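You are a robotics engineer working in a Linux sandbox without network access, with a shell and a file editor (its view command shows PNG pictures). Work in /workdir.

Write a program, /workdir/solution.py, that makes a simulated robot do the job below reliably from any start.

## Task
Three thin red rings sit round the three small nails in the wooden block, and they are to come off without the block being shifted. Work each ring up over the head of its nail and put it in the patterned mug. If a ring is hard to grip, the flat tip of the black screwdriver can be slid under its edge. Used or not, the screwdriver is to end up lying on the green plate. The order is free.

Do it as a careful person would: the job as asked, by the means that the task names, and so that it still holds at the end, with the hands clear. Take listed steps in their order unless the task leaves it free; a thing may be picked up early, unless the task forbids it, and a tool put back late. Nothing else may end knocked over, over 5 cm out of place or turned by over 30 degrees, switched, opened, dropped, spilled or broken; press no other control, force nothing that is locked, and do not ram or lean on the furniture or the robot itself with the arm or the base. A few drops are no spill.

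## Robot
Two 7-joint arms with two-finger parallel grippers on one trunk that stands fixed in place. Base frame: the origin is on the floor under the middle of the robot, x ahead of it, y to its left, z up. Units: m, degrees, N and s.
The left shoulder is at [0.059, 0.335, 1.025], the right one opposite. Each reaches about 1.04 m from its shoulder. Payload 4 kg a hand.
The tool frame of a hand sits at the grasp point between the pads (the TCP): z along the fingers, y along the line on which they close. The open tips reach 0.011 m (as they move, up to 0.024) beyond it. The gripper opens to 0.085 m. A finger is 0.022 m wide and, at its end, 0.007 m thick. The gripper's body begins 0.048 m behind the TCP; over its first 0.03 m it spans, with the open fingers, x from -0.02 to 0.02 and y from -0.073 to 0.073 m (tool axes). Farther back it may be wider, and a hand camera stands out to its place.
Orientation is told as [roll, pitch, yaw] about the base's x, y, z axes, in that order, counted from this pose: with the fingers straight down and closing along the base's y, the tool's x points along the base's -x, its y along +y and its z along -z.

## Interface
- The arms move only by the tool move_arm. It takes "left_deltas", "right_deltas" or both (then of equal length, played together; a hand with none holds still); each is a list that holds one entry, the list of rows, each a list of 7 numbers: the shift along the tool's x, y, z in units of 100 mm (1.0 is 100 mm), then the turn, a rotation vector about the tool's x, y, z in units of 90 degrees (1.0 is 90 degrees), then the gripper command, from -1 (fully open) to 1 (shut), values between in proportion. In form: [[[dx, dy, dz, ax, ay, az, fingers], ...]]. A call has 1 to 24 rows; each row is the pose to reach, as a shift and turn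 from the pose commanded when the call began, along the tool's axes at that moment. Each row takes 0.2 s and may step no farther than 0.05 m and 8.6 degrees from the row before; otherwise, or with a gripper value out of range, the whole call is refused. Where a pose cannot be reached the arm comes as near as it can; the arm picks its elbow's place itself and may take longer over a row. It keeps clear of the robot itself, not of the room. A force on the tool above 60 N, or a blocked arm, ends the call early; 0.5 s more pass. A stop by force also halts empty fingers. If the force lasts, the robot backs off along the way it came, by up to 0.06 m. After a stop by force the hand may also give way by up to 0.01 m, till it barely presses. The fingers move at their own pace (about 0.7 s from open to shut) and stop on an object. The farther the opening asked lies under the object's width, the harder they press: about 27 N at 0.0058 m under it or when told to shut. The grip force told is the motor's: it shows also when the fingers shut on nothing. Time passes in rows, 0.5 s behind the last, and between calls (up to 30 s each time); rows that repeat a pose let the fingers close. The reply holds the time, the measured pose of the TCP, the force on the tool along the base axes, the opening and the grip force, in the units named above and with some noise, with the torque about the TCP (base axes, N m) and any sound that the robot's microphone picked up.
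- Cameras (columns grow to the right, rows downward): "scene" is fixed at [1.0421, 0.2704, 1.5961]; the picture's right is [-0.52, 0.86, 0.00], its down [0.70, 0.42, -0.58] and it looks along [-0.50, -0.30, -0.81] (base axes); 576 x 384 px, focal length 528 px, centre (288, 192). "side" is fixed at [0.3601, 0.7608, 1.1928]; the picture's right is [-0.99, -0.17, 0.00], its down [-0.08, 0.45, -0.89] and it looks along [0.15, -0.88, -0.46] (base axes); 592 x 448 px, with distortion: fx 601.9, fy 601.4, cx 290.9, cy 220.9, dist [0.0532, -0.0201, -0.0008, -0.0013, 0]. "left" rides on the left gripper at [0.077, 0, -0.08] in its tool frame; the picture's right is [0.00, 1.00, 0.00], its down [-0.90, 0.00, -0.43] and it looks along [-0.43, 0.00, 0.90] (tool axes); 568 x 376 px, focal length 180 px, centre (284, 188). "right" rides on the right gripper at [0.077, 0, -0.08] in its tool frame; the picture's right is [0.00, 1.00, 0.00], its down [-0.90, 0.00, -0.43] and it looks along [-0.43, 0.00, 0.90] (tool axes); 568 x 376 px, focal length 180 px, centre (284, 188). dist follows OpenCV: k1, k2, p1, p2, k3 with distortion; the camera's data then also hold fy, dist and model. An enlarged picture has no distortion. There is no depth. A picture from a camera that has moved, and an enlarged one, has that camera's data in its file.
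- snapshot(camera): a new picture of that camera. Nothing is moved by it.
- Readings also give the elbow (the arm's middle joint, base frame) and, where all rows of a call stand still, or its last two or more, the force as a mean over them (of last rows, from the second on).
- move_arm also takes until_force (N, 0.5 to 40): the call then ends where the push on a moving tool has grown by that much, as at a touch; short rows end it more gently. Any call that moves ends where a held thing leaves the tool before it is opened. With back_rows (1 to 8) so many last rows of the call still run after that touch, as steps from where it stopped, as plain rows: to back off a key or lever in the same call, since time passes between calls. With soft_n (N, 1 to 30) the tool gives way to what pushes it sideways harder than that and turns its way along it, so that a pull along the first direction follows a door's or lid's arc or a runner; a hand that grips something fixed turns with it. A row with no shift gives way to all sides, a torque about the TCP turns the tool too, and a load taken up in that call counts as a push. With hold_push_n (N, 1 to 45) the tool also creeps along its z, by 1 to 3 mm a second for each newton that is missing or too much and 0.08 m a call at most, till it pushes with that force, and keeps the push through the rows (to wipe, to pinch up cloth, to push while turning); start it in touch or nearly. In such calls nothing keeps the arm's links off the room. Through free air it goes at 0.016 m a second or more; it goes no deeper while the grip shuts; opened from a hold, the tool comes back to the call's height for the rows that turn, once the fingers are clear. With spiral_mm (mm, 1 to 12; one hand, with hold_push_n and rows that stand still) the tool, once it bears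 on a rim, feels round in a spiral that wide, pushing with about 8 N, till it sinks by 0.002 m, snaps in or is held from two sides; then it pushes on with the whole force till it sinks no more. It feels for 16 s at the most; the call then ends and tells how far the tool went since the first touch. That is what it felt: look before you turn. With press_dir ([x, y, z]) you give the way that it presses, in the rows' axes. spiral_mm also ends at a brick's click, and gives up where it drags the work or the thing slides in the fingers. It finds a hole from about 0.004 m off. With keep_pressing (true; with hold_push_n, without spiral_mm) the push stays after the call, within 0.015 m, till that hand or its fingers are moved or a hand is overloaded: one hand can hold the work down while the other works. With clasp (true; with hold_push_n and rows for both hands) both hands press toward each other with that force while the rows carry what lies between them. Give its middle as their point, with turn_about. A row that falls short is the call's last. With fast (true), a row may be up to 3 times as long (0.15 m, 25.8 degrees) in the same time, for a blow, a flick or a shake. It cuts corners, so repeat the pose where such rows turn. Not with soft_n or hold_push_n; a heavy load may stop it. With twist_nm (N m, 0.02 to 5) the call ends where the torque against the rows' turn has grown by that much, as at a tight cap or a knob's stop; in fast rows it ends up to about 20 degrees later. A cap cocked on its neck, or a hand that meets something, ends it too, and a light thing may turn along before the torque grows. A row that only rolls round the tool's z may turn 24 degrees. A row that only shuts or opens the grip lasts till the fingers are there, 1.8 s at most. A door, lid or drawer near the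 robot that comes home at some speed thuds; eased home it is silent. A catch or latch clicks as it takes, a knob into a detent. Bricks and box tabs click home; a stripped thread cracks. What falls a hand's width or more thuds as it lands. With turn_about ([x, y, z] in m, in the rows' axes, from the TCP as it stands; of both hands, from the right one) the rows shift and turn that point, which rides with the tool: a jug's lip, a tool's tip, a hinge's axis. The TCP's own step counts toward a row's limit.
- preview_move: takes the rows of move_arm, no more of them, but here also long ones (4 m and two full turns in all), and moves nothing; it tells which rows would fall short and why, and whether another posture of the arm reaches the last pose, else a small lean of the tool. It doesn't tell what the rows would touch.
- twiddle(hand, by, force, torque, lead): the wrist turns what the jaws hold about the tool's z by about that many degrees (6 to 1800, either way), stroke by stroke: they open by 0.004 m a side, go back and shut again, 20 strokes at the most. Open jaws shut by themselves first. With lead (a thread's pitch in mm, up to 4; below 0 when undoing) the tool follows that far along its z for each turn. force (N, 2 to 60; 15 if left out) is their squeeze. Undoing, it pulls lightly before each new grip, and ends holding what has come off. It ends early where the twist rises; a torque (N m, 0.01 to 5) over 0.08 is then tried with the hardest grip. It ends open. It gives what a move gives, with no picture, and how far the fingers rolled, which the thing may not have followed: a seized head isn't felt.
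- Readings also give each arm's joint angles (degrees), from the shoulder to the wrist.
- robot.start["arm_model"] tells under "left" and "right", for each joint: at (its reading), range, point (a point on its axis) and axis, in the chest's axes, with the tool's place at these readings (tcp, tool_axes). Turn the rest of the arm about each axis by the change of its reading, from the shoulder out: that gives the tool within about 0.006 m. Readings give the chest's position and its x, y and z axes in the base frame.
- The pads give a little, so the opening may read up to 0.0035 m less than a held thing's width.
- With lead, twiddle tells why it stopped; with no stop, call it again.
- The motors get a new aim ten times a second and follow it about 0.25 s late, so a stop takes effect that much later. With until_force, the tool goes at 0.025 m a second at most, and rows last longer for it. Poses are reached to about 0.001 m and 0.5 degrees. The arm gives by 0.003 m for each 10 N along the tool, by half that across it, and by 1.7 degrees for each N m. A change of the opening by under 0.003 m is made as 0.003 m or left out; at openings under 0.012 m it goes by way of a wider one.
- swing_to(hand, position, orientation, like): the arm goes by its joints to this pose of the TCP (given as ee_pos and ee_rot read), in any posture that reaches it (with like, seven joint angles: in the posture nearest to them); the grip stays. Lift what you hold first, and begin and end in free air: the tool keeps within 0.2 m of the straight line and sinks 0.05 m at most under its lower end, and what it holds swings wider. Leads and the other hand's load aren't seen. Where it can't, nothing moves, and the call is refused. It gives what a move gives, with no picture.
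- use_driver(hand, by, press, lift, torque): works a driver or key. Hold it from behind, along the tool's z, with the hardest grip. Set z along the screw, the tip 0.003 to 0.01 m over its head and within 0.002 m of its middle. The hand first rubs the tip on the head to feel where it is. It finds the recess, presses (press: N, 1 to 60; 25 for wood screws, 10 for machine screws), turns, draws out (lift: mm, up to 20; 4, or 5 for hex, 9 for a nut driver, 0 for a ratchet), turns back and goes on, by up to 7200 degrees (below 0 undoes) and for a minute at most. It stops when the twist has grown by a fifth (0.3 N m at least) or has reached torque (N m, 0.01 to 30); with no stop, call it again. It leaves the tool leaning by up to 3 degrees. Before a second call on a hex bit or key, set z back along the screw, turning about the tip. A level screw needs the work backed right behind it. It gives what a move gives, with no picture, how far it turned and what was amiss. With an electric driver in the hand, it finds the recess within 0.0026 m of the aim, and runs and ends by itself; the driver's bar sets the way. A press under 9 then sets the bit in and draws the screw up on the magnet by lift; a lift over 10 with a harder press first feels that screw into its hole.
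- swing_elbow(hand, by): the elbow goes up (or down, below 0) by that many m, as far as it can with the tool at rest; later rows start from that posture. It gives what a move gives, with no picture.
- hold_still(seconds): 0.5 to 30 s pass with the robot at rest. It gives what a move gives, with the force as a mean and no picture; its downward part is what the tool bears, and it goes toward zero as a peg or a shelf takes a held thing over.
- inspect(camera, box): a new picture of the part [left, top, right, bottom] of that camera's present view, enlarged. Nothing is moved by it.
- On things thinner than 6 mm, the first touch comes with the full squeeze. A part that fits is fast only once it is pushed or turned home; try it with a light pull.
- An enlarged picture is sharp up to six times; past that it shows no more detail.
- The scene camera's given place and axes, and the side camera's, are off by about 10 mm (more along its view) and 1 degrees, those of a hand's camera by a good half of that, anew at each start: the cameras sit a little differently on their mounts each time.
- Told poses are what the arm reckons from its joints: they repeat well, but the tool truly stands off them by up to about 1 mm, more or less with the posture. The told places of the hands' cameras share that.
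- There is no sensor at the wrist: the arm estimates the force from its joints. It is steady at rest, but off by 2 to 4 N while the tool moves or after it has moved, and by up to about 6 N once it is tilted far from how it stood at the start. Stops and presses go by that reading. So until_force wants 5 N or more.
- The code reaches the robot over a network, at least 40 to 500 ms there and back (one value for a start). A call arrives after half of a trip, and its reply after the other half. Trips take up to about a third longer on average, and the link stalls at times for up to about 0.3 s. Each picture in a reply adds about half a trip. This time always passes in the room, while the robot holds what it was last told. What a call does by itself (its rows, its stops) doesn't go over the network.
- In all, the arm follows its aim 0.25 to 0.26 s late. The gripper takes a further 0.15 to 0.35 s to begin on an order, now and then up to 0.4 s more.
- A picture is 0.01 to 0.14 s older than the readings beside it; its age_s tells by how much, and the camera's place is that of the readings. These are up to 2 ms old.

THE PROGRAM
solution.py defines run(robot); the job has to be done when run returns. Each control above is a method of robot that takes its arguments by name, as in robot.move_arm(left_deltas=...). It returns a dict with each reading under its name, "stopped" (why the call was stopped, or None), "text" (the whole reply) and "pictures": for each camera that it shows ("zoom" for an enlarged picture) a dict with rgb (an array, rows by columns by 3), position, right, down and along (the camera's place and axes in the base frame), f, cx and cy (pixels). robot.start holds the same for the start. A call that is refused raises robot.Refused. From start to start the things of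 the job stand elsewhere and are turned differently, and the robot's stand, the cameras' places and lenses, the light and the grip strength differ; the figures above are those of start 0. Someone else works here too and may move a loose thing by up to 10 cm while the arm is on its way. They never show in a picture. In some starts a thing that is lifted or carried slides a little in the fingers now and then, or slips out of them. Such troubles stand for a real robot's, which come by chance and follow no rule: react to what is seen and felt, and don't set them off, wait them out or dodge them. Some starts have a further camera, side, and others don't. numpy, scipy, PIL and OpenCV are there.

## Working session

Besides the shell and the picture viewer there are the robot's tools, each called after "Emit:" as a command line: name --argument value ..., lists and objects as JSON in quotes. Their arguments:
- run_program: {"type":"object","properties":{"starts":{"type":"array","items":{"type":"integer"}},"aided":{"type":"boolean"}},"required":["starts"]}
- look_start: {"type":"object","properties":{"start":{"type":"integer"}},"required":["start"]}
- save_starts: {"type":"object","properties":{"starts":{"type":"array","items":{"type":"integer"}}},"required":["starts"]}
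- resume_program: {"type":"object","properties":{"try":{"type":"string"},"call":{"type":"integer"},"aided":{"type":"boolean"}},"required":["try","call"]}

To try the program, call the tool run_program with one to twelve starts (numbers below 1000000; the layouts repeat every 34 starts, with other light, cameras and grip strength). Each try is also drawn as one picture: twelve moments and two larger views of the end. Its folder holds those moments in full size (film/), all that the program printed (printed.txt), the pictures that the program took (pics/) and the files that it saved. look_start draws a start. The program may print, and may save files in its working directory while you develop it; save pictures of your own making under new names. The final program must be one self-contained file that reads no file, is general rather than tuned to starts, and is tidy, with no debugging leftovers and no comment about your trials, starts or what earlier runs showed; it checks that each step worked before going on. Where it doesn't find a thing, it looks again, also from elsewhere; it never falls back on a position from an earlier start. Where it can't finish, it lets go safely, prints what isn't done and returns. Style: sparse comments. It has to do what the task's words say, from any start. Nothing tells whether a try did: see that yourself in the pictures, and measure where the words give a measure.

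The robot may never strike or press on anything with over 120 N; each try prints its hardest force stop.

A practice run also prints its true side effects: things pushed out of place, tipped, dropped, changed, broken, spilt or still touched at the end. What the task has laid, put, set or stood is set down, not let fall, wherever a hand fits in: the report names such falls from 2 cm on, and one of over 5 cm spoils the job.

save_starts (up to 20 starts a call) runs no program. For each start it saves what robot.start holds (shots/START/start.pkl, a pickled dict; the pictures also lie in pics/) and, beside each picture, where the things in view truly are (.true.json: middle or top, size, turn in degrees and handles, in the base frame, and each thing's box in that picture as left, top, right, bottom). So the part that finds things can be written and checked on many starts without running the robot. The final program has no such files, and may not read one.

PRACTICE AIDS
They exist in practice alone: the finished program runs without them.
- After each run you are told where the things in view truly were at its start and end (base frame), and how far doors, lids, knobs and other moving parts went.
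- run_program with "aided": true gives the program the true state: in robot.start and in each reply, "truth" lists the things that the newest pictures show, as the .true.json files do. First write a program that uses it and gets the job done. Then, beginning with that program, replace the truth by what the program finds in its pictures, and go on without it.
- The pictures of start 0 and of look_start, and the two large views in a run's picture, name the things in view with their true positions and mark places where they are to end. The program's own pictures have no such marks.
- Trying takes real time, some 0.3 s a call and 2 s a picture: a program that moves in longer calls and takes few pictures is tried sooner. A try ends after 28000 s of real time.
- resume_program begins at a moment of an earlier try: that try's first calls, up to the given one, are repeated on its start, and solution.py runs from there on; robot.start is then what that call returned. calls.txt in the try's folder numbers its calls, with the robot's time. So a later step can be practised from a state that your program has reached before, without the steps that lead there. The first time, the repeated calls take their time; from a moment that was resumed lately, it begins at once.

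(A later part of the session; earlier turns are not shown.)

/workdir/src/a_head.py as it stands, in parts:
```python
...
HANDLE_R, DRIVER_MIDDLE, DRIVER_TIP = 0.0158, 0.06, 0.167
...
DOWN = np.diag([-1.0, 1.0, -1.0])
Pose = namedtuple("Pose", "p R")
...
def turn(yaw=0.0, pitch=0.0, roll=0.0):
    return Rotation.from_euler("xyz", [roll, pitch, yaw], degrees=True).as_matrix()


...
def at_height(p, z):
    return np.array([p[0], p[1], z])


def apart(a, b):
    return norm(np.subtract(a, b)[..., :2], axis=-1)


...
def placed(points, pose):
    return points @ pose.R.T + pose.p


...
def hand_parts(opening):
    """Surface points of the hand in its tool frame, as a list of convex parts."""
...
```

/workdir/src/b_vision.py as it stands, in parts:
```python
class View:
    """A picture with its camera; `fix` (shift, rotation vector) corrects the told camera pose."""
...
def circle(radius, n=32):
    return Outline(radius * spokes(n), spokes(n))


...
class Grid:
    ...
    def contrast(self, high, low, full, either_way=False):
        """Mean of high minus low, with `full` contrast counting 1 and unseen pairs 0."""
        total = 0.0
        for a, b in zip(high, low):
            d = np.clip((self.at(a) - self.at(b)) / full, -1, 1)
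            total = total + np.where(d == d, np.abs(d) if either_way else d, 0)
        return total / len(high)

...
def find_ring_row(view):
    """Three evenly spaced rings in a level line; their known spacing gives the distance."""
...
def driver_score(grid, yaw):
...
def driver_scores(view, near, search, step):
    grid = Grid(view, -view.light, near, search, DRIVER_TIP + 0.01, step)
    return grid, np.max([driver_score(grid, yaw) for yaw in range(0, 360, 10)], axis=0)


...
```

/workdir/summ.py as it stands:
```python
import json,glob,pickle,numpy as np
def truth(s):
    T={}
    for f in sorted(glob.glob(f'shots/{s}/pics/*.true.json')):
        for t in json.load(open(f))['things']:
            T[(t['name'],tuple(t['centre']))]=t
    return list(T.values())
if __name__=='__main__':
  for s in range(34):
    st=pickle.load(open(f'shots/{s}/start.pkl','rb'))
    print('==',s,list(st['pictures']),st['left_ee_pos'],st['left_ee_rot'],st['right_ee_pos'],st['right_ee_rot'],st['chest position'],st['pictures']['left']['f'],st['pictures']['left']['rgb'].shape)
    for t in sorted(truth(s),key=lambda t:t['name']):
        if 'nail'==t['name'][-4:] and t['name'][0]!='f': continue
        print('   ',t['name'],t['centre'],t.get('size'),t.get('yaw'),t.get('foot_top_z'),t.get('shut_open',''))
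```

```bash
cd /workdir && cat src/b_vision.py && cat t3.py && cat exp/base.py
```

```text
class View:
    """A picture with its camera; `fix` (shift, rotation vector) corrects the told camera pose."""

    def __init__(self, picture, fix=None, hand=()):
        self.picture = picture
        self.f = picture["f"]
        self.centre = np.array([picture["cx"], picture["cy"]]) - 0.5
        self.eye, self.axes = camera_pose(picture, np.zeros(6) if fix is None else fix)
        rgb = np.asarray(picture["rgb"], np.float32)
        r, g, b = cv2.split(np.log(cv2.GaussianBlur(rgb, (0, 0), 0.7) + 8))
        self.light = (r + g + b) / 3
        self.red = np.minimum(r - 2 * g + b, r - g - 0.2)
        self.green = g - r
        self.grey = b - r
        self.hidden = np.zeros(r.shape, np.uint8)
        for part in hand:
            corners = np.clip(self.project(part), -2e4, 2e4).astype(np.int32)
            cv2.fillConvexPoly(self.hidden, cv2.convexHull(corners), 1)

    def project(self, points):
        local = (points - self.eye) @ self.axes
        return self.centre + self.f * local[..., :2] / np.maximum(local[..., 2:], 1e-3)

    def ray(self, pixel):
        return np.append((pixel - self.centre) / self.f, 1.0)

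    def onto(self, pixel, z):
        return hit_level(self.eye, self.axes @ self.ray(pixel), z)

    def grain(self, point):
        """The size of a pixel at this point."""
        return max((point - self.eye) @ self.axes[:, 2], 0.02) / self.f

    def sample(self, field, points, blur=0.0):
        """A field's values at a 2-D array of points; NaN where they are not in sight."""
        sigma = min(blur / self.grain(points.reshape(-1, 3).mean(axis=0)), 4.0)
        if sigma > 0.4:
            field = cv2.GaussianBlur(field, (0, 0), sigma)
        field = np.where(self.hidden, np.nan, field).astype(np.float32)
        return cv2.remap(field, self.project(points).astype(np.float32), None, cv2.INTER_LINEAR,
                         borderMode=cv2.BORDER_CONSTANT, borderValue=np.nan)

    def red_blobs(self):
        """Centre and width, in pixels, of each red patch."""
        mask = ((self.red > 0.08) & (self.hidden == 0)).astype(np.uint8)
        mask = cv2.morphologyEx(mask, cv2.MORPH_CLOSE, np.ones((3, 3), np.uint8))
        blobs = []
        for contour in cv2.findContours(mask, cv2.RETR_EXTERNAL, cv2.CHAIN_APPROX_NONE)[0]:
            centre, radius = cv2.minEnclosingCircle(contour)
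            if len(contour) >= 8:
                blobs.append((np.array(centre), 2 * radius + 1))
        return blobs


def camera_pose(picture, fix):
    axes = np.column_stack([picture["right"], picture["down"], picture["along"]])
    eye = np.asarray(picture["position"]) + axes @ fix[:3]
    return eye, axes @ Rotation.from_rotvec(fix[3:]).as_matrix()


def hit_level(eye, direction, z):
    return eye + direction * (z - eye[2]) / min(direction[2], -1e-3)


def circle(radius, n=32):
    return Outline(radius * spokes(n), spokes(n))


def handle_outline():
    x = np.linspace(-0.036, 0.052, 12)
    sides = [np.column_stack([x, side * np.interp(x, *HANDLE_PROFILE), 0 * x]) for side in (-1, 1)]
    ends = [(-0.047, y, 0) for y in (-0.005, 0, 0.005)] + [(0.061, y, 0) for y in (-0.007, 0.007)]
    normals = [(0, -1, 0)] * 12 + [(0, 1, 0)] * 12 + [(-1, 0, 0)] * 3 + [(1, 0, 0)] * 2
    return Outline(np.vstack(sides + [ends]), np.array(normals, float))


class Grid:
    """A level patch of a view, on which the contrast between pairs of offsets is scored."""

    def __init__(self, view, field, centre, half, margin, step):
        self.step, self.pad = step, int(np.ceil(margin / step)) + 1
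        n = int(np.ceil(half / step))
        ticks = np.arange(-n - self.pad, n + self.pad + 1) * step
        x, y = np.meshgrid(ticks, ticks, indexing="ij")
        points = centre + np.stack([x, y, 0 * x], axis=-1)
        self.values = view.sample(field, points, blur=step / 2)
        self.points = points[self.pad:-self.pad, self.pad:-self.pad]

    def at(self, offset):
        i, j = np.rint(offset[:2] / self.step).astype(int) + self.pad
        return self.values[i:i + len(self.points), j:j + len(self.points)]

    def contrast(self, high, low, full, either_way=False):
        """Mean of high minus low, with `full` contrast counting 1 and unseen pairs 0."""
        total = 0.0
        for a, b in zip(high, low):
            d = np.clip((self.at(a) - self.at(b)) / full, -1, 1)
            total = total + np.where(d == d, np.abs(d) if either_way else d, 0)
        return total / len(high)

    def edge(self, outline, gap, full):
        return self.contrast(outline.points - gap * outline.normals,
                             outline.points + gap * outline.normals, full)

    def best(self, score):
        index = np.unravel_index(np.argmax(score), score.shape)
        return self.points[index], score[index]


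def fit_outline(view, field, outline, p, reach, least, yaw=0.0, thickness=0.0):
    """Snap an outline to the edge where the field falls off outward by at least `least`."""
    p = np.array(p, float)
    step = max(reach / 12, view.grain(p) / 2)
    growth = 0.0
    for shrink in (1.0, 1.0, 0.6):
        n = max(int(reach * shrink / step), 3) + 3
        arms, normals = outline.points @ turn(yaw).T, outline.normals @ turn(yaw).T
        # The far half of a slab's silhouette is its top edge, the near half its foot.
        lift = np.sign(normals @ (p - view.eye))[:, None] * UP * thickness / 2
        steps = np.arange(-n, n + 1) * step
        rays = (p + arms + lift)[:, None] + normals[:, None] * (growth + steps)[:, None]
        values = view.sample(field, rays, blur=step / 2)
        fall = np.nan_to_num(values[:, :-4] - values[:, 4:])
        peak = np.clip(fall.argmax(axis=1), 1, fall.shape[1] - 2)
        before, top, after = (fall[np.arange(len(fall)), peak + k] for k in (-1, 0, 1))
        between = np.clip((after - before) / np.maximum(4 * top - 2 * (before + after), 1e-6), -1, 1)
        offsets = growth + steps[peak + 2] + between * step
        seen = (top > least) & (before != 0) & (after != 0)
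        if seen.sum() < 8:
            return Fit(p, yaw, growth, 0.0)
        lever = np.cross(arms, normals)[:, 2]
        design = np.column_stack([normals[:, :2], lever / 0.05, np.ones(len(arms))])
        tolerance = max(reach / 6, view.grain(p))
        weights = seen.astype(float)
        for scale in (4, 2, 1, 1, 0.5, 0.5):
            lhs = design.T * weights
            change = np.linalg.solve(lhs @ design + 0.01 * np.eye(4), lhs @ offsets)
            misfit = offsets - design @ change
            weights = seen / (1 + (misfit / (scale * tolerance)) ** 2) ** 2
        p[:2] += change[:2]
        yaw += np.degrees(change[2] / 0.05)
        growth = change[3]
    return Fit(p, yaw, growth, np.mean(seen & (np.abs(misfit) < tolerance)))


def find_ring_row(view):
    """Three evenly spaced rings in a level line; their known spacing gives the distance."""
    best, row = 0.08, None
    for trio in combinations(sorted(view.red_blobs(), key=lambda b: -b[1])[:20], 3):
        rays = np.array([view.onto(pixel, view.eye[2] - 1) - view.eye for pixel, _ in trio])
        order = np.argsort(norm(rays - rays.mean(axis=0), axis=1))[[1, 0, 2]]
        rays, widths = rays[order], np.array([width for _, width in trio])[order]
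        length = max(norm(rays[2] - rays[0]), 1e-6)
        points = view.eye + rays * 2 * NAIL_PITCH / length
        sizes = widths * [view.grain(p) for p in points] / (2 * RING_R)
        error = norm(rays[1] - (rays[0] + rays[2]) / 2) / length
        if error < best and 0.6 < sizes.min() and sizes.max() < 1.6:
            best, row = error, points
    return row


def find_ring(view, near, search):
    step = max(0.0006, search / 40)
    grid = Grid(view, view.red, near, search, RING_R + 0.004, step)
    score = grid.edge(circle(RING_R, 24), 0.0025, 0.5) - 0.1 * apart(grid.points, near) / search
    fit = fit_outline(view, view.red, circle(RING_R, 40), grid.best(score)[0], 0.003, 0.08,
                      thickness=RING_H)
    return fit if fit.support > 0.45 and abs(fit.growth) < 0.003 else None


def find_nail_head(view, near, search):
    grid = Grid(view, view.grey, near, search, HEAD_R + 0.002, 0.0004)
    p, score = grid.best(grid.edge(circle(HEAD_R, 24), 0.0012, 0.4))
    fit = fit_outline(view, view.grey, circle(HEAD_R, 24), p, 0.0015, 0.08, thickness=0.001)
    return fit.p if score > 0.35 and fit.support > 0.5 and abs(fit.growth) < 0.001 else None


def plate_scores(view, near, search, step):
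    grid = Grid(view, view.green, near, search, PLATE_R + 0.01, step)
    return grid, grid.edge(circle(PLATE_R), 0.008, 0.2)


def find_plate(view, near, search):
    grid, score = plate_scores(view, near, search, 0.004)
    fit = fit_outline(view, view.green, circle(PLATE_R, 60), grid.best(score)[0], 0.012, 0.05)
    return fit if fit.support > 0.35 and abs(fit.growth) < 0.007 else None


def mug_scores(view, near, search, step):
    grid = Grid(view, view.light, near, search, MUG_R + 0.008, step)
    rim = spokes(24) * (MUG_R + MUG_BORE) / 2
    score = 0.6 * grid.contrast(rim, spokes(24) * 0.025, 0.3)
    score += 0.2 * grid.contrast(rim, spokes(24) * 0.012, 0.6)
    score += 0.2 * grid.contrast(rim, spokes(24) * (MUG_R + 0.005), 0.15)
    return grid, score


def find_mug(view, near, search):
    grid, score = mug_scores(view, near, search, 0.0015)
    p, score = grid.best(score)
    fit = fit_outline(view, -view.light, circle(MUG_BORE, 48), p, 0.004, 0.05)
    return fit if score > 0.4 and fit.support > 0.5 and abs(fit.growth) < 0.002 else None


def driver_score(grid, yaw):
    R = turn(yaw)
    handle = handle_outline()
    score = 0.75 * grid.edge(Outline(handle.points @ R.T, handle.normals @ R.T), 0.0055, 0.35)
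    shaft = np.outer(np.linspace(0.075, DRIVER_TIP - 0.006, 6), R[:, 0])
    flanks = [grid.contrast(shaft, shaft + side * 0.009 * R[:, 1], 0.25, either_way=True)
              for side in (-1, 1)]
    return score + 0.25 * np.minimum(*flanks)


def driver_scores(view, near, search, step):
    grid = Grid(view, -view.light, near, search, DRIVER_TIP + 0.01, step)
    return grid, np.max([driver_score(grid, yaw) for yaw in range(0, 360, 10)], axis=0)


def find_driver(view, near, search):
    grid = Grid(view, -view.light, near, search, DRIVER_TIP + 0.01, 0.002)
    p, _, yaw = max((grid.best(driver_score(grid, yaw)) + (yaw,) for yaw in range(0, 360, 6)),
                    key=lambda found: found[1])
    options = []
    for start, way in ((p, yaw), (p + 0.014 * turn(yaw)[:, 0], yaw + 180)):
        fit = fit_outline(view, -view.light, handle_outline(), start, 0.006, 0.1, way)
        grid = Grid(view, -view.light, fit.p, 0.002, DRIVER_TIP + 0.01, 0.001)
        score = max(driver_score(grid, fit.yaw + d).max() for d in (-1, 0, 1))
        options.append((score + 0.3 * fit.support, score, fit))
    _, score, fit = max(options, key=lambda option: option[0])
    return fit if score > 0.45 and fit.support > 0.5 and abs(fit.growth) < 0.004 else None


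def likely_places(scores, views, near, search, count=3):
    """Where several views agree on a thing, best first."""
    step, total = 0.004, 0.0
    for view in views:
        grid, score = scores(view, near, search, step)
        score = np.maximum(score, 0).astype(np.float32) ** 2
        total = total + cv2.dilate(score, np.ones((7, 7), np.uint8))
    total = cv2.GaussianBlur(total, (0, 0), 2)
    places = []
    for _ in range(count):
        places.append(grid.best(total)[0])
        total[apart(grid.points, places[-1]) < 0.07] = 0
    return places
import sys,time
exec(open('src/a_head.py').read()+open('src/b_vision.py').read())
from summ import *
import os
bad=0
for s in sorted(int(a) for a in os.listdir('shots')):
    st=pickle.load(open(f'shots/{s}/start.pkl','rb'))
    T={t['name']:t for t in truth(s)}
    views=[View(st['pictures']['scene'])]
    for h in ['left','right']:
        pose=Pose(np.array(st[h+'_ee_pos']),turn(*st[h+'_ee_rot'][::-1])@DOWN)
        views.append(View(st['pictures'][h],None,[placed(p,pose) for p in hand_parts(0.085)]))
    rows=[find_ring_row(v) for v in views]
    bc=np.array(T['blocking with nails']['centre']);bc[2]=0.749
    o=f'{s:3d} '+' '.join('none' if r is None else str(np.round((r[1]-bc)*1000).astype(int)) for r in rows)
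    c=np.median([r[1] for r in rows if r is not None],axis=0); tz=c[2]-0.091
    def tr(n,off):
        t=T[n];a=np.radians(t['yaw']);return np.array(t['centre'])+off*np.array([np.cos(a),np.sin(a),0])
    t0=time.time()
    for n,f,z,off in (('plate',plate_scores,PLATE_H,0),('mug',mug_scores,MUG_H,-0.016),('flat screwdriver',driver_scores,HANDLE_R,-0.06)):
        P=likely_places(f,views,at_height(c,tz+z),0.48)
        e=[int(apart(p,tr(n,off))*1000) for p in P]
        o+=f' | {n[:5]} {e[0]}'+(f' BAD {e}' if e[0]>35 else '')
    print(o,round(time.time()-t0,1))
import numpy as np, cv2, pickle
from scipy.spatial.transform import Rotation as Rot
DOWN=np.diag([-1.,1,-1])
def rot(yaw=0,roll=0,pitch=0): return Rot.from_euler('xyz',[roll,pitch,yaw],degrees=True).as_matrix()@DOWN
def gcmd(w): return float(np.clip(1-2*w/0.085,-1,1))
class Arm:
    def __init__(s,robot,name):
        s.robot=robot;s.name=name;s.r=robot.start;s.w=s.r[name+'_grip_width']
    @property
    def p(s): return np.array(s.r[s.name+'_ee_pos'])
    @property
    def R(s): return Rot.from_euler('xyz',s.r[s.name+'_ee_rot'],degrees=True).as_matrix()@DOWN
    def go(s,p=None,R=None,w=None,step=0.04,hold=0,**kw):
        p=s.p if p is None else np.array(p,float); R=s.R if R is None else R
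        if w is not None: s.w=w
        while True:
            d=s.R.T@(p-s.p); rv=np.degrees(Rot.from_matrix(s.R.T@R).as_rotvec())
            n=max(1,int(np.ceil(max(np.linalg.norm(d)/step,np.linalg.norm(rv)/8))))
            rows=[[*(d*10*k/n),*(rv/90*k/n),gcmd(s.w)] for k in range(1,n+1)]
            rows+= [rows[-1]]*hold
            s.r=s.robot.move_arm(**{s.name+'_deltas':[[[float(x) for x in r] for r in rows[:24]]]},**kw)
            s.log()
            if len(rows)<=24 or s.r['stopped']: return s.r
    def grip(s,w,n=3):
        s.w=w
        s.r=s.robot.move_arm(**{s.name+'_deltas':[[[0,0,0,0,0,0,gcmd(w)]]*n]}); s.log()
    def log(s):
        n=s.name;r=s.r
        print(r['time'],n,r[n+'_ee_pos'],r[n+'_ee_rot'],'F',r[n+'_wrist_force'],'w',r[n+'_grip_width'],r[n+'_finger_force'],r['stopped'],list(r['pictures']))
def proj(pic,P):
    d=np.array(P)-pic['position'];z=d@pic['along']
    return np.array([pic['cx']+pic['f']*(d@pic['right'])/z,pic['cy']+pic['f']*(d@pic['down'])/z])
def zoom(robot,cam,P,half,name):
    pic=robot.snapshot(camera=cam)['pictures'][cam]
    u,v=proj(pic,P);H,W=pic['rgb'].shape[:2]
    r=robot.inspect(camera=cam,box=[int(max(0,u-half*1.5)),int(max(0,v-half)),int(min(W,u+half*1.5)),int(min(H,v+half))])
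    z=r['pictures']['zoom'];print(name,z['rgb'].shape,z['f'],z['cx'],z['cy'])
    cv2.imwrite(name+'.png',z['rgb'][:,:,::-1]);return z
def things(r,name): return [t for t in (r['truth']['things'] if isinstance(r['truth'],dict) else r['truth']) if t['name']==name]
```

```bash
cd /workdir && ls runs runs/* | head -80; cat summ.py; cat exp/e3.py; ls start0 start0/pics; nproc; free -g
```

```text
runs:
003_start0
006_start0
007_start0
007_start10

runs/003_start0:
calls.txt
film
film.png
pics
printed.txt
solution.py
z_mug.png
z_mug_b.png
z_mug_c.png
z_ring_a.png
z_ring_b.png
z_ring_c.png
z_ring_d.png
z_ring_e.png
z_sd.png
z_side_b.png
z_side_d.png
z_side_mug.png
z_side_ring.png

runs/006_start0:
calls.txt
film
film.png
pics
printed.txt
sd.pkl
solution.py
z_sd.png
z_sd2.png
z_sd3.png
z_sd4.png
z_sd5.png
z_sd6.png
z_sd7.png
z_sd8.png
z_sd9.png

runs/007_start0:
calls.txt
film
film.png
pics
printed.txt
solution.py
z_a0.png
z_a1.png
z_a2.png
z_b0.png
z_b1.png
z_b2.png

runs/007_start10:
calls.txt
film
film.png
pics
printed.txt
solution.py
z_a0.png
z_a1.png
z_a2.png
z_b0.png
z_b1.png
z_b2.png
import json,glob,pickle,numpy as np
def truth(s):
    T={}
    for f in sorted(glob.glob(f'shots/{s}/pics/*.true.json')):
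        for t in json.load(open(f))['things']:
            T[(t['name'],tuple(t['centre']))]=t
    return list(T.values())
if __name__=='__main__':
  for s in range(34):
    st=pickle.load(open(f'shots/{s}/start.pkl','rb'))
    print('==',s,list(st['pictures']),st['left_ee_pos'],st['left_ee_rot'],st['right_ee_pos'],st['right_ee_rot'],st['chest position'],st['pictures']['left']['f'],st['pictures']['left']['rgb'].shape)
    for t in sorted(truth(s),key=lambda t:t['name']):
        if 'nail'==t['name'][-4:] and t['name'][0]!='f': continue
        print('   ',t['name'],t['centre'],t.get('size'),t.get('yaw'),t.get('foot_top_z'),t.get('shut_open',''))
def sdinfo(robot):
    r=robot.snapshot(camera='right')
    t=things(r,'flat screwdriver'); print('   SD',t, things(r,'plate'))
    return t[0] if t else None
def run(robot):
    L=Arm(robot,'left');Rr=Arm(robot,'right')
    L.go([0.42,0.32,1.0])
    t=things(robot.start,'flat screwdriver')[0]
    for k,(roll,deep) in enumerate([(15,0.012),(0,0.012),(0,0.012)]):
        sd=np.array(t['centre']);yaw=t['yaw'];a=np.radians(yaw);u=np.array([np.cos(a),np.sin(a),0])
        g=sd-u*0.06
        if yaw>60: yaw-=180; u=-u
        R=Rot.from_rotvec(u*np.radians(roll)).as_matrix()@rot(yaw)
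        Rr.go(g-R[:,2]*0.13,R,0.048)
        Rr.go(g-R[:,2]*0.05,R)
        Rr.go(g-R[:,2]*(0.023-deep+(0.003 if roll else 0)),R,step=0.003,until_force=5)
        Rr.grip(0.0,3)
        Rr.go(Rr.p+[0,0,0.04],step=0.01); sdinfo(robot)
        if k==0:
            Rr.go(Rr.p+[0,0,0.09],step=0.015); sdinfo(robot)
        pl=np.array(things(robot.start,'plate')[0]['centre'])
        u2=np.array([np.cos(np.radians(-70)),np.sin(np.radians(-70)),0])*(1 if t['yaw']<60 else -1)
        tgt=np.array([pl[0],pl[1],0.69])-u2*[0.048,0.03,0.06][k]
        Rr.go([tgt[0],tgt[1],Rr.p[2]],rot(-70),step=0.02)
        Rr.go(tgt+[0,0,0.03],step=0.02); sdinfo(robot)
        zoom(robot,'scene',tgt,60,f'z_a{k}')
        Rr.go(tgt+[0,0,-0.005],step=0.0015,until_force=5); sdinfo(robot)
        Rr.grip(0.045)
        Rr.go(Rr.p+[0,0,0.12]); t=sdinfo(robot)
        zoom(robot,'scene',tgt,60,f'z_b{k}')
start0:
pics

start0/pics:
000_left.json
000_left.png
000_right.json
000_right.png
000_scene.json
000_scene.png
000_side.json
000_side.png
2
               total        used        free      shared  buff/cache   available
Mem:               3           0           3           0           0           3
Swap:              0           0           0
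```

View /workdir/start0/pics/000_scene.png

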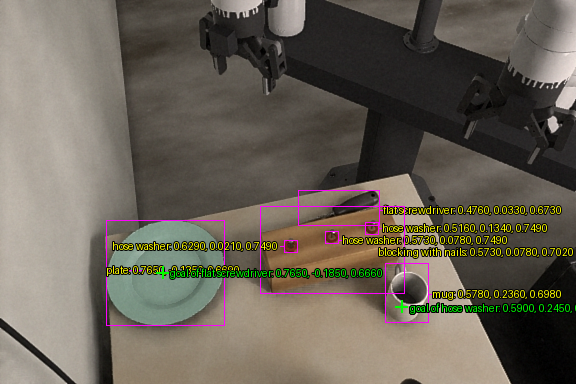

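```bash
cd /workdir && cat mont.py tile.py; python tile.py v/m1.png 3 shots/0/pics/000_left.png shots/0/pics/000_right.png shots/0/pics/000_side.png shots/4/pics/000_left.png shots/4/pics/000_right.png shots/4/pics/000_scene.png; ls shots/0/pics; cat runs/007_start0/calls.txt | head -20; python t3.py 2>&1 | tail -80
```

```text
import sys,cv2,numpy as np,pickle
cam=sys.argv[1]; ss=[int(a) for a in sys.argv[3:]]
ims=[]
for s in ss:
    st=pickle.load(open(f'shots/{s}/start.pkl','rb'))
    im=st['pictures'][cam]['rgb'][:,:,::-1].copy()
    cv2.putText(im,str(s),(5,25),0,0.9,(0,255,255),2); ims.append(im)
while len(ims)%3: ims.append(ims[0]*0)
cv2.imwrite(sys.argv[2],np.vstack([np.hstack(ims[i:i+3]) for i in range(0,len(ims),3)]))
import sys,cv2,numpy as np,os
out=sys.argv[1]; n=int(sys.argv[2]); fs=sys.argv[3:]
ims=[]
for f in fs:
    im=cv2.imread(f); s=min(568/im.shape[1],400/im.shape[0]); im=cv2.resize(im,None,fx=s,fy=s,interpolation=cv2.INTER_AREA if s<1 else cv2.INTER_CUBIC)
    c=np.zeros((400,568,3),np.uint8); c[:im.shape[0],:im.shape[1]]=im[:400,:568]
    cv2.putText(c,os.path.basename(f),(5,18),0,0.55,(0,255,255),1); ims.append(c)
while len(ims)%n: ims.append(ims[0]*0)
cv2.imwrite(out,np.vstack([np.hstack(ims[i:i+n]) for i in range(0,len(ims),n)]))
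000_left.json
000_left.png
000_left.true.json
000_right.json
000_right.png
000_right.true.json
000_scene.json
000_scene.png
000_scene.true.json
000_side.json
000_side.png
000_side.true.json
1 1.0 s move_arm
2 3.2 s move_arm
3 4.1 s move_arm
4 7.3 s move_arm
5 8.9 s move_arm
6 10.4 s move_arm
7 10.5 s snapshot
8 12.3 s move_arm
9 12.4 s snapshot
10 17.1 s move_arm
11 18.8 s move_arm
12 18.9 s snapshot
13 19.0 s snapshot
14 19.1 s inspect
15 22.9 s move_arm
16 22.9 s snapshot
17 24.5 s move_arm
18 25.7 s move_arm
19 25.7 s snapshot
20 25.9 s snapshot
  0 [-17  -3 -19] [0 1 8] [-3  0 -1] | plate 3 | mug 0 | flat  6 2.0
  1 [-14  -2  -9] [ 0 -1  7] [ 5  4 -5] | plate 5 | mug 3 | flat  4 2.0
  2 [ -4  13 -21] [  2  -1 -13] [-2  0 -5] | plate 9 | mug 11 | flat  1 2.0
  3 [ 0 -9  6] [ 0  0 -5] [ 2  1 -6] | plate 5 | mug 7 | flat  19 1.9
  4 [14  4 -9] [-4  1  9] [-3 -1  6] | plate 15 | mug 10 | flat  549 BAD [549, 545, 427] 1.9
  5 [-5 -5  2] [-2  0 -7] [ 3 -3  1] | plate 4 | mug 6 | flat  3 1.9
  6 [ -3  -4 -11] [-2  0 13] [-4  0  0] | plate 12 | mug 4 | flat  10 2.0
  7 [-2 10  9] [-2 -6 -5] [0 6 0] | plate 9 | mug 11 | flat  4 2.1
  8 [8 8 0] [ 5  1 -2] [ 5 -3 -7] | plate 4 | mug 9 | flat  487 BAD [487, 474, 9] 2.0
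  9 [-10   2  19] [ 4 -1  9] [5 4 1] | plate 8 | mug 2 | flat  4 1.8
 10 [  5 -14   9] [-2  3  5] [ 1 -2  0] | plate 6 | mug 3 | flat  4 2.0
 11 [12  4  1] [5 3 3] [  4  -6 -15] | plate 4 | mug 9 | flat  382 BAD [382, 14, 289] 2.0
 12 [-5 16 -3] [ 4  6 -4] [  1  -2 -13] | plate 7 | mug 5 | flat  109 BAD [109, 23, 366] 1.9
 13 [ 7 -3 -4] [-6 -8 13] [-3 20 -3] | plate 8 | mug 4 | flat  5 2.0
 14 [11 20  3] [-4 -8  6] [-1 -5 -1] | plate 6 | mug 3 | flat  6 1.9
 15 [-4  6  5] [-9 -4 14] [-11   0  14] | plate 13 | mug 11 | flat  7 1.9
 16 [  9   7 -12] [ 2 -3 11] [-10   6   3] | plate 14 | mug 1 | flat  9 1.9
 17 [ -8   4 -11] [ 3 -4 -2] [ 2 -4  8] | plate 2 | mug 6 | flat  4 1.9
 18 [-11   6  -4] [ 0 -2  8] [-2 -3  7] | plate 10 | mug 6 | flat  5 1.9
 19 [12 19  9] [ 1 -7  0] [ 5 -4 -2] | plate 9 | mug 9 | flat  6 1.9
 20 [  4 -26  -2] [-1 -1  9] [-3  0  6] | plate 6 | mug 1 | flat  11 1.9
 21 [-5  5 17] [ 9 -1  5] [-9  3  6] | plate 6 | mug 6 | flat  2 2.0
 22 [-1 11 12] [ 7  5 -3] [ 5 -5  7] | plate 4 | mug 7 | flat  2 1.9
 23 [11 -6 -4] [-2  0 -5] [  5   0 -21] | plate 1 | mug 1 | flat  11 1.9
 24 [ 18 -11   9] [-5 -4 14] [-3 11  1] | plate 6 | mug 10 | flat  10 1.9
 25 [ -2  -8 -19] [-2 -3 -1] [ 2 -7 -2] | plate 19 | mug 7 | flat  8 1.9
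 26 [ 3  1 13] [-6  7  4] [0 2 2] | plate 8 | mug 7 | flat  465 BAD [465, 40, 498] 1.8
 27 [-19  -4   5] [5 4 4] [-2  4  7] | plate 13 | mug 6 | flat  8 1.9
 28 [ 8  8 11] [  2  -1 -14] [-7 -1 -5] | plate 6 | mug 5 | flat  4 1.9
 29 [ 1 10 13] [  3 -12  -9] [ 2 -2 12] | plate 6 | mug 4 | flat  6 1.8
 30 [ 21 -18   0] [-1  3  2] [ 2  5 -1] | plate 10 | mug 7 | flat  12 1.9
 31 [-14  22  -9] [  9   4 -10] [-10  -2  12] | plate 15 | mug 14 | flat  5 2.0
 32 [ -6 -17 -10] [-2  3 -6] [-4 10 14] | plate 3 | mug 5 | flat  4 1.9
 33 [-5 19 15] [ 0 -3 -2] [-2 -2 -1] | plate 7 | mug 5 | flat  3 1.9
 34 [26  5  8] [-1  6  1] [0 2 4] | plate 12 | mug 10 | flat  1 1.8
 35 [27 -3  7] [ 1  0 -6] [  1   0 -14] | plate 3 | mug 2 | flat  521 BAD [521, 4, 527] 1.9
 36 [ 19  -7 -18] [ 4  1 -5] [ 1 -2 -6] | plate 4 | mug 7 | flat  9 1.8
 37 [ 3 -4 -3] [-1 -1  4] [ 6  3 -9] | plate 1 | mug 3 | flat  11 1.9
 38 [-27  17  13] [ 4 -4 -1] [-7  4 -2] | plate 16 | mug 24 | flat  579 BAD [579, 487, 541] 1.9
 39 [-13  -4   9] [ 2  9 -6] [ 0 10  2] | plate 8 | mug 10 | flat  8 1.8
 40 [ 6 -5 11] [-2  2 10] [ 2 -1  6] | plate 3 | mug 4 | flat  6 1.9
 41 [  4  -4 -10] [-3 -3  6] [-4  4 -1] | plate 3 | mug 8 | flat  6 2.0
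 42 [-6 -5 -5] [ 1 -4 -7] [  4   1 -11] | plate 2 | mug 1 | flat  5 1.9
 43 [18 -9  6] [-4  6 -4] [ 1  6 -2] | plate 3 | mug 5 | flat  4 1.9
 44 [ 1 -1 10] [ 0 -1 -2] [-2 -3 -2] | plate 1 | mug 2 | flat  8 2.0
 45 [ 18  -2 -15] [-2 -2  0] [-12   0   5] | plate 7 | mug 5 | flat  11 2.0
 46 [-9 -5  6] [ 4 -1 13] [ 1 -2  5] | plate 5 | mug 2 | flat  16 2.0
 47 [ -1 -17   8] [  7  -4 -11] [ 0  0 -8] | plate 10 | mug 6 | flat  6 1.9
 48 [-4 17 -2] [ 4 -2  7] [ 2  1 -5] | plate 13 | mug 9 | flat  7 2.0
 49 [-13 -14  -8] [ 6  4 -5] [-3  7  7] | plate 9 | mug 8 | flat  467 BAD [467, 394, 422] 2.0
 50 [-7  3 10] [-2 -3 -5] [  4   0 -12] | plate 5 | mug 3 | flat  19 1.9
 51 [-12 -20 -11] [-10 -11  14] [ 2 -1  0] | plate 16 | mug 8 | flat  15 1.9
 52 [-12   5   8] [ 5 -3 -1] [ 3  4 -9] | plate 13 | mug 7 | flat  19 2.0
 53 [ 11 -26 -11] [-8 -2 10] [ 0  3 -7] | plate 7 | mug 7 | flat  545 BAD [545, 11, 474] 1.9
 54 [  4 -21  -2] [-4  6 -4] [ 6  2 -7] | plate 7 | mug 4 | flat  8 2.0
 55 [  3 -15  -9] [-3  7 11] [-3  2 -5] | plate 5 | mug 2 | flat  6 2.0
 56 [ 8  6 16] [4 2 1] [0 6 7] | plate 5 | mug 8 | flat  13 2.0
 57 [ 6 -2 -8] [-7 -2  4] [-9  0  2] | plate 3 | mug 2 | flat  5 1.9
 58 [ -3 -10   7] [-5 -3  0] [ 12  -9 -10] | plate 10 | mug 8 | flat  15 1.9
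 59 [9 6 3] [-9 -4  1] [0 0 1] | plate 8 | mug 2 | flat  10 1.9
 60 [-6 17 -6] [ 4 -1 -6] [ 6 -2 -2] | plate 9 | mug 5 | flat  457 BAD [457, 10, 398] 2.0
 61 [ 7 -6 -7] [  7 -11 -15] [-8 -1  2] | plate 5 | mug 7 | flat  5 2.0
 62 [-20  -3  13] [-5  1  7] [  0  -2 -10] | plate 15 | mug 15 | flat  13 1.9
 63 [-5  9 13] [ 1 -7 -7] [ 2  0 -2] | plate 4 | mug 6 | flat  11 2.0
 64 [-18   2  -6] [-1 -6 -3] [ 6  4 -9] | plate 14 | mug 1 | flat  11 1.9
 65 [ 20  -9 -23] [-1 -1  1] [-2  2  1] | plate 9 | mug 2 | flat  221 BAD [221, 196, 137] 2.0
 66 [-27  -2   7] [ 2  5 -5] [-9  2  9] | plate 23 | mug 20 | flat  274 BAD [274, 14, 493] 2.1
 67 [ -9 -17 -16] [ 3 -8  2] [-4  4 -2] | plate 4 | mug 7 | flat  18 1.9
 72 [ 9  8 24] [-3  3  0] [-3  0 -1] | plate 12 | mug 4 | flat  548 BAD [548, 224, 587] 2.0
106 [14  5 -2] none [-4 -1 13] | plate 14 | mug 5 | flat  551 BAD [551, 558, 554] 2.0
140 [-4  5 13] [ 4  3 -4] [-3  5 15] | plate 15 | mug 8 | flat  536 BAD [536, 325, 529] 2.0
174 [-15  -3   1] [-10  -3   5] [ 4 -1 -8] | plate 4 | mug 9 | flat  546 BAD [546, 588, 541] 1.9
208 [-1 12 -2] [-5 -6 -4] [ 0 -6 -1] | plate 4 | mug 2 | flat  543 BAD [543, 5, 307] 1.9
242 [ 13 -16 -13] [ -6  -5 -11] [-8  7 17] | plate 9 | mug 14 | flat  321 BAD [321, 4, 242] 2.0
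```

View /workdir/v/m1.png

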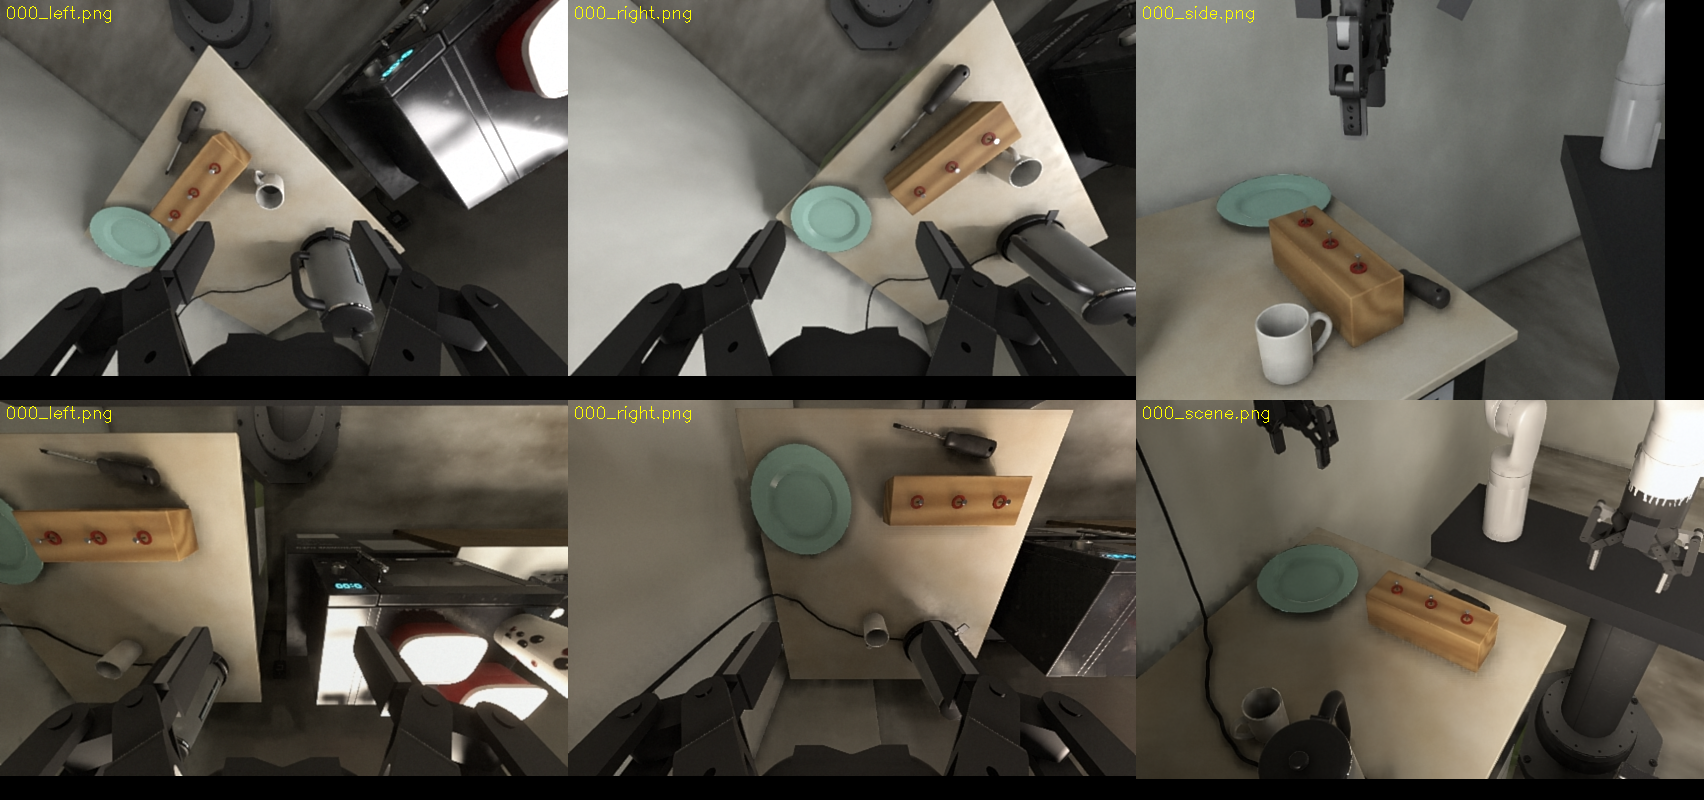

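```bash
cd /workdir && cat > t4.py <<'EOF'
import sys,time
exec(open('src/a_head.py').read()+open('src/b_vision.py').read())
from summ import *
ims=[]
for s in map(int,sys.argv[1:]):
    st=pickle.load(open(f'shots/{s}/start.pkl','rb'))
    T={t['name']:t for t in truth(s)}
    views=[View(st['pictures']['scene'])]
    for h in ['left','right']:
        pose=Pose(np.array(st[h+'_ee_pos']),turn(*st[h+'_ee_rot'][::-1])@DOWN)
        views.append(View(st['pictures'][h],None,[placed(p,pose) for p in hand_parts(0.085)]))
    rows=[find_ring_row(v) for v in views]
    c=np.median([r[1] for r in rows if r is not None],axis=0); tz=c[2]-0.091
    t=T['flat screwdriver'];a=np.radians(t['yaw']);g=np.array(t['centre'])-0.06*np.array([np.cos(a),np.sin(a),0])
    row=[]
    for v in views:
        grid,sc=driver_scores(v,at_height(c,tz+HANDLE_R),0.48,0.004)
        m=apart(grid.points,g)<0.03
        print(s,'true',sc[m].max().round(2),'max',sc.max().round(2))
        im=grid.values[grid.pad:-grid.pad,grid.pad:-grid.pad]
        im=np.nan_to_num((-im-2.5)/3*255).clip(0,255).astype(np.uint8)
        im=cv2.cvtColor(im,cv2.COLOR_GRAY2BGR); im[...,2]=np.maximum(im[...,2],((sc-0.3).clip(0,0.3)/0.3*255).astype(np.uint8))
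        i,j=np.unravel_index(np.argmin(apart(grid.points,g)),sc.shape); cv2.circle(im,(int(j),int(i)),8,(0,255,0),1)
        row.append(cv2.resize(im,None,fx=1.5,fy=1.5))
    ims.append(np.hstack(row))
cv2.imwrite('v/t4.png',np.vstack(ims))
EOF
python t4.py 4 8 49
```

```text
4 true 0.58 max 0.79
4 true 0.62 max 0.78
4 true 0.73 max 0.8
8 true 0.73 max 0.86
8 true 0.78 max 0.88
8 true 0.81 max 0.81
49 true 0.73 max 0.77
49 true 0.72 max 0.9
49 true 0.74 max 0.83
```

View /workdir/v/t4.png

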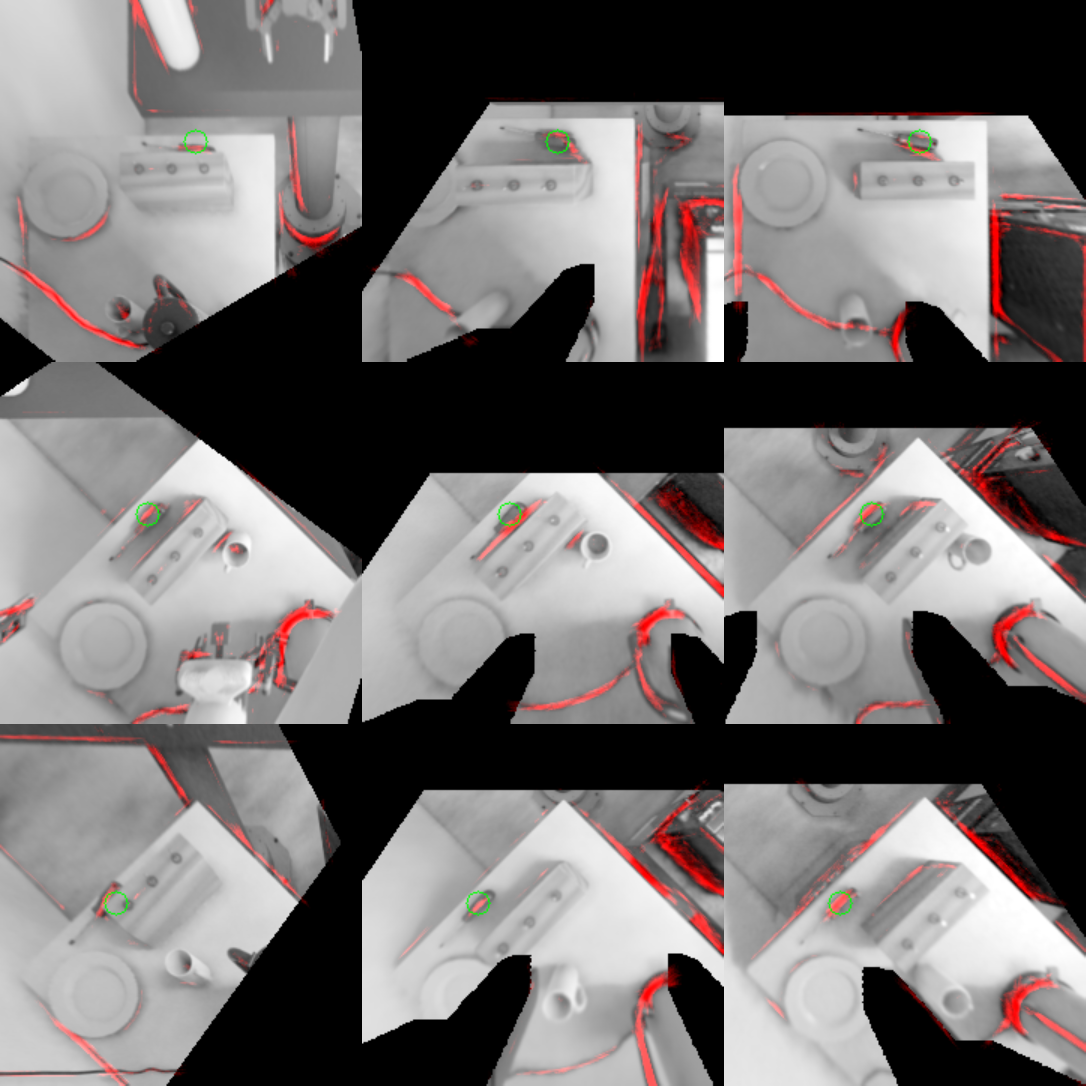

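```bash
cd /workdir && python - <<'EOF'
s=open('src/b_vision.py').read()
a=s.index('def driver_score(grid, yaw):'); b=s.index('def driver_scores(')
s=s[:a]+'''def driver_score(grid, yaw):
    """A dark handle bounded on all four sides, with a thin shaft in line with it."""
    def line(start, end, y, n=4):
        return np.linspace((start, y, 0), (end, y, 0), n) @ turn(yaw).T

    bounds = [grid.contrast(line(-0.032, 0.02, 0.009 * side), line(-0.032, 0.02, 0.022 * side), 0.5)
              for side in (-1, 1)]
    bounds.append(grid.contrast(line(-0.037, -0.02, 0, 2), line(-0.056, -0.066, 0, 2), 0.5))
    bounds += [grid.contrast(line(0.04, 0.052, 0, 2), line(0.072, 0.085, 0.011 * side, 2), 0.5)
               for side in (-1, 1)]
    shaft = [grid.contrast(line(0.075, 0.16, 0, 6), line(0.075, 0.16, 0.009 * side, 6), 0.25, True)
             for side in (-1, 1)]
    return 0.45 * np.min(bounds, axis=0) + 0.3 * np.mean(bounds, axis=0) + 0.25 * np.minimum(*shaft)


'''+s[b:]
open('src/b_vision.py','w').write(s)
EOF
python t3.py 2>&1 | awk -F'|' '{print substr($1,1,4), $4}' | column -c 200
```

```text
bash: column: command not found
```

```bash
cd /workdir && python t3.py 2>&1 | awk -F'|' '{printf "%s %s;", substr($1,1,4), $4}'
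```

```text
  0   flat  6 1.8;  1   flat  519 BAD [519, 6, 534] 1.8;  2   flat  2 1.8;  3   flat  467 BAD [467, 17, 470] 1.8;  4   flat  548 BAD [548, 19, 551] 1.9;  5   flat  4 1.9;  6   flat  461 BAD [461, 14, 494] 1.9;  7   flat  6 1.8;  8   flat  468 BAD [468, 511, 498] 1.8;  9   flat  6 1.8; 10   flat  4 1.8; 11   flat  510 BAD [510, 14, 300] 1.6; 12   flat  6 1.8; 13   flat  5 1.8; 14   flat  8 1.7; 15   flat  7 1.8; 16   flat  465 BAD [465, 438, 22] 1.7; 17   flat  9 1.7; 18   flat  8 1.7; 19   flat  6 1.6; 20   flat  11 1.7; 21   flat  7 1.8; 22   flat  7 1.8; 23   flat  13 1.7; 24   flat  9 1.7; 25   flat  12 1.5; 26   flat  467 BAD [467, 43, 484] 1.6; 27   flat  8 1.7; 28   flat  7 1.5; 29   flat  3 1.7; 30   flat  12 1.8; 31   flat  8 1.5; 32   flat  1 1.4; 33   flat  5 1.4; 34   flat  1 1.3; 35   flat  520 BAD [520, 8, 558] 1.5; 36   flat  504 BAD [504, 5, 546] 1.7; 37   flat  7 1.6; 38   flat  584 BAD [584, 543, 546] 1.5; 39   flat  12 1.6; 40   flat  4 1.6; 41   flat  2 1.5; 42   flat  5 1.6; 43   flat  4 1.4; 44   flat  8 1.5; 45   flat  11 1.7; 46   flat  14 1.4; 47   flat  10 1.6; 48   flat  3 1.6; 49   flat  11 1.5; 50   flat  18 1.4; 51   flat  15 1.6; 52   flat  11 1.4; 53   flat  541 BAD [541, 17, 606] 1.4; 54   flat  8 1.7; 55   flat  2 1.6; 56   flat  10 1.6; 57   flat  0 1.7; 58   flat  20 1.7; 59   flat  2 1.6; 60   flat  468 BAD [468, 479, 6] 1.8; 61   flat  16 1.7; 62   flat  460 BAD [460, 8, 494] 1.8; 63   flat  12 1.7; 64   flat  13 1.6; 65   flat  38 BAD [38, 455, 33] 1.8; 66   flat  24 1.8; 67   flat  477 BAD [477, 18, 459] 1.7; 72   flat  548 BAD [548, 547, 16] 1.8;106   flat  557 BAD [557, 555, 354] 1.7;140   flat  536 BAD [536, 294, 531] 1.7;174   flat  546 BAD [546, 533, 21] 1.6;208   flat  318 BAD [318, 21, 544] 1.7;242   flat  367 BAD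 [367, 13, 421] 1.6;
```

```bash
cd /workdir && python t4.py 38 8 1
```

```text
38 true 0.38 max 0.85
38 true 0.64 max 0.77
38 true 0.63 max 0.92
8 true 0.65 max 0.86
8 true 0.79 max 0.82
8 true 0.77 max 0.79
1 true 0.46 max 0.73
1 true 0.57 max 0.82
1 true 0.88 max 0.88
```

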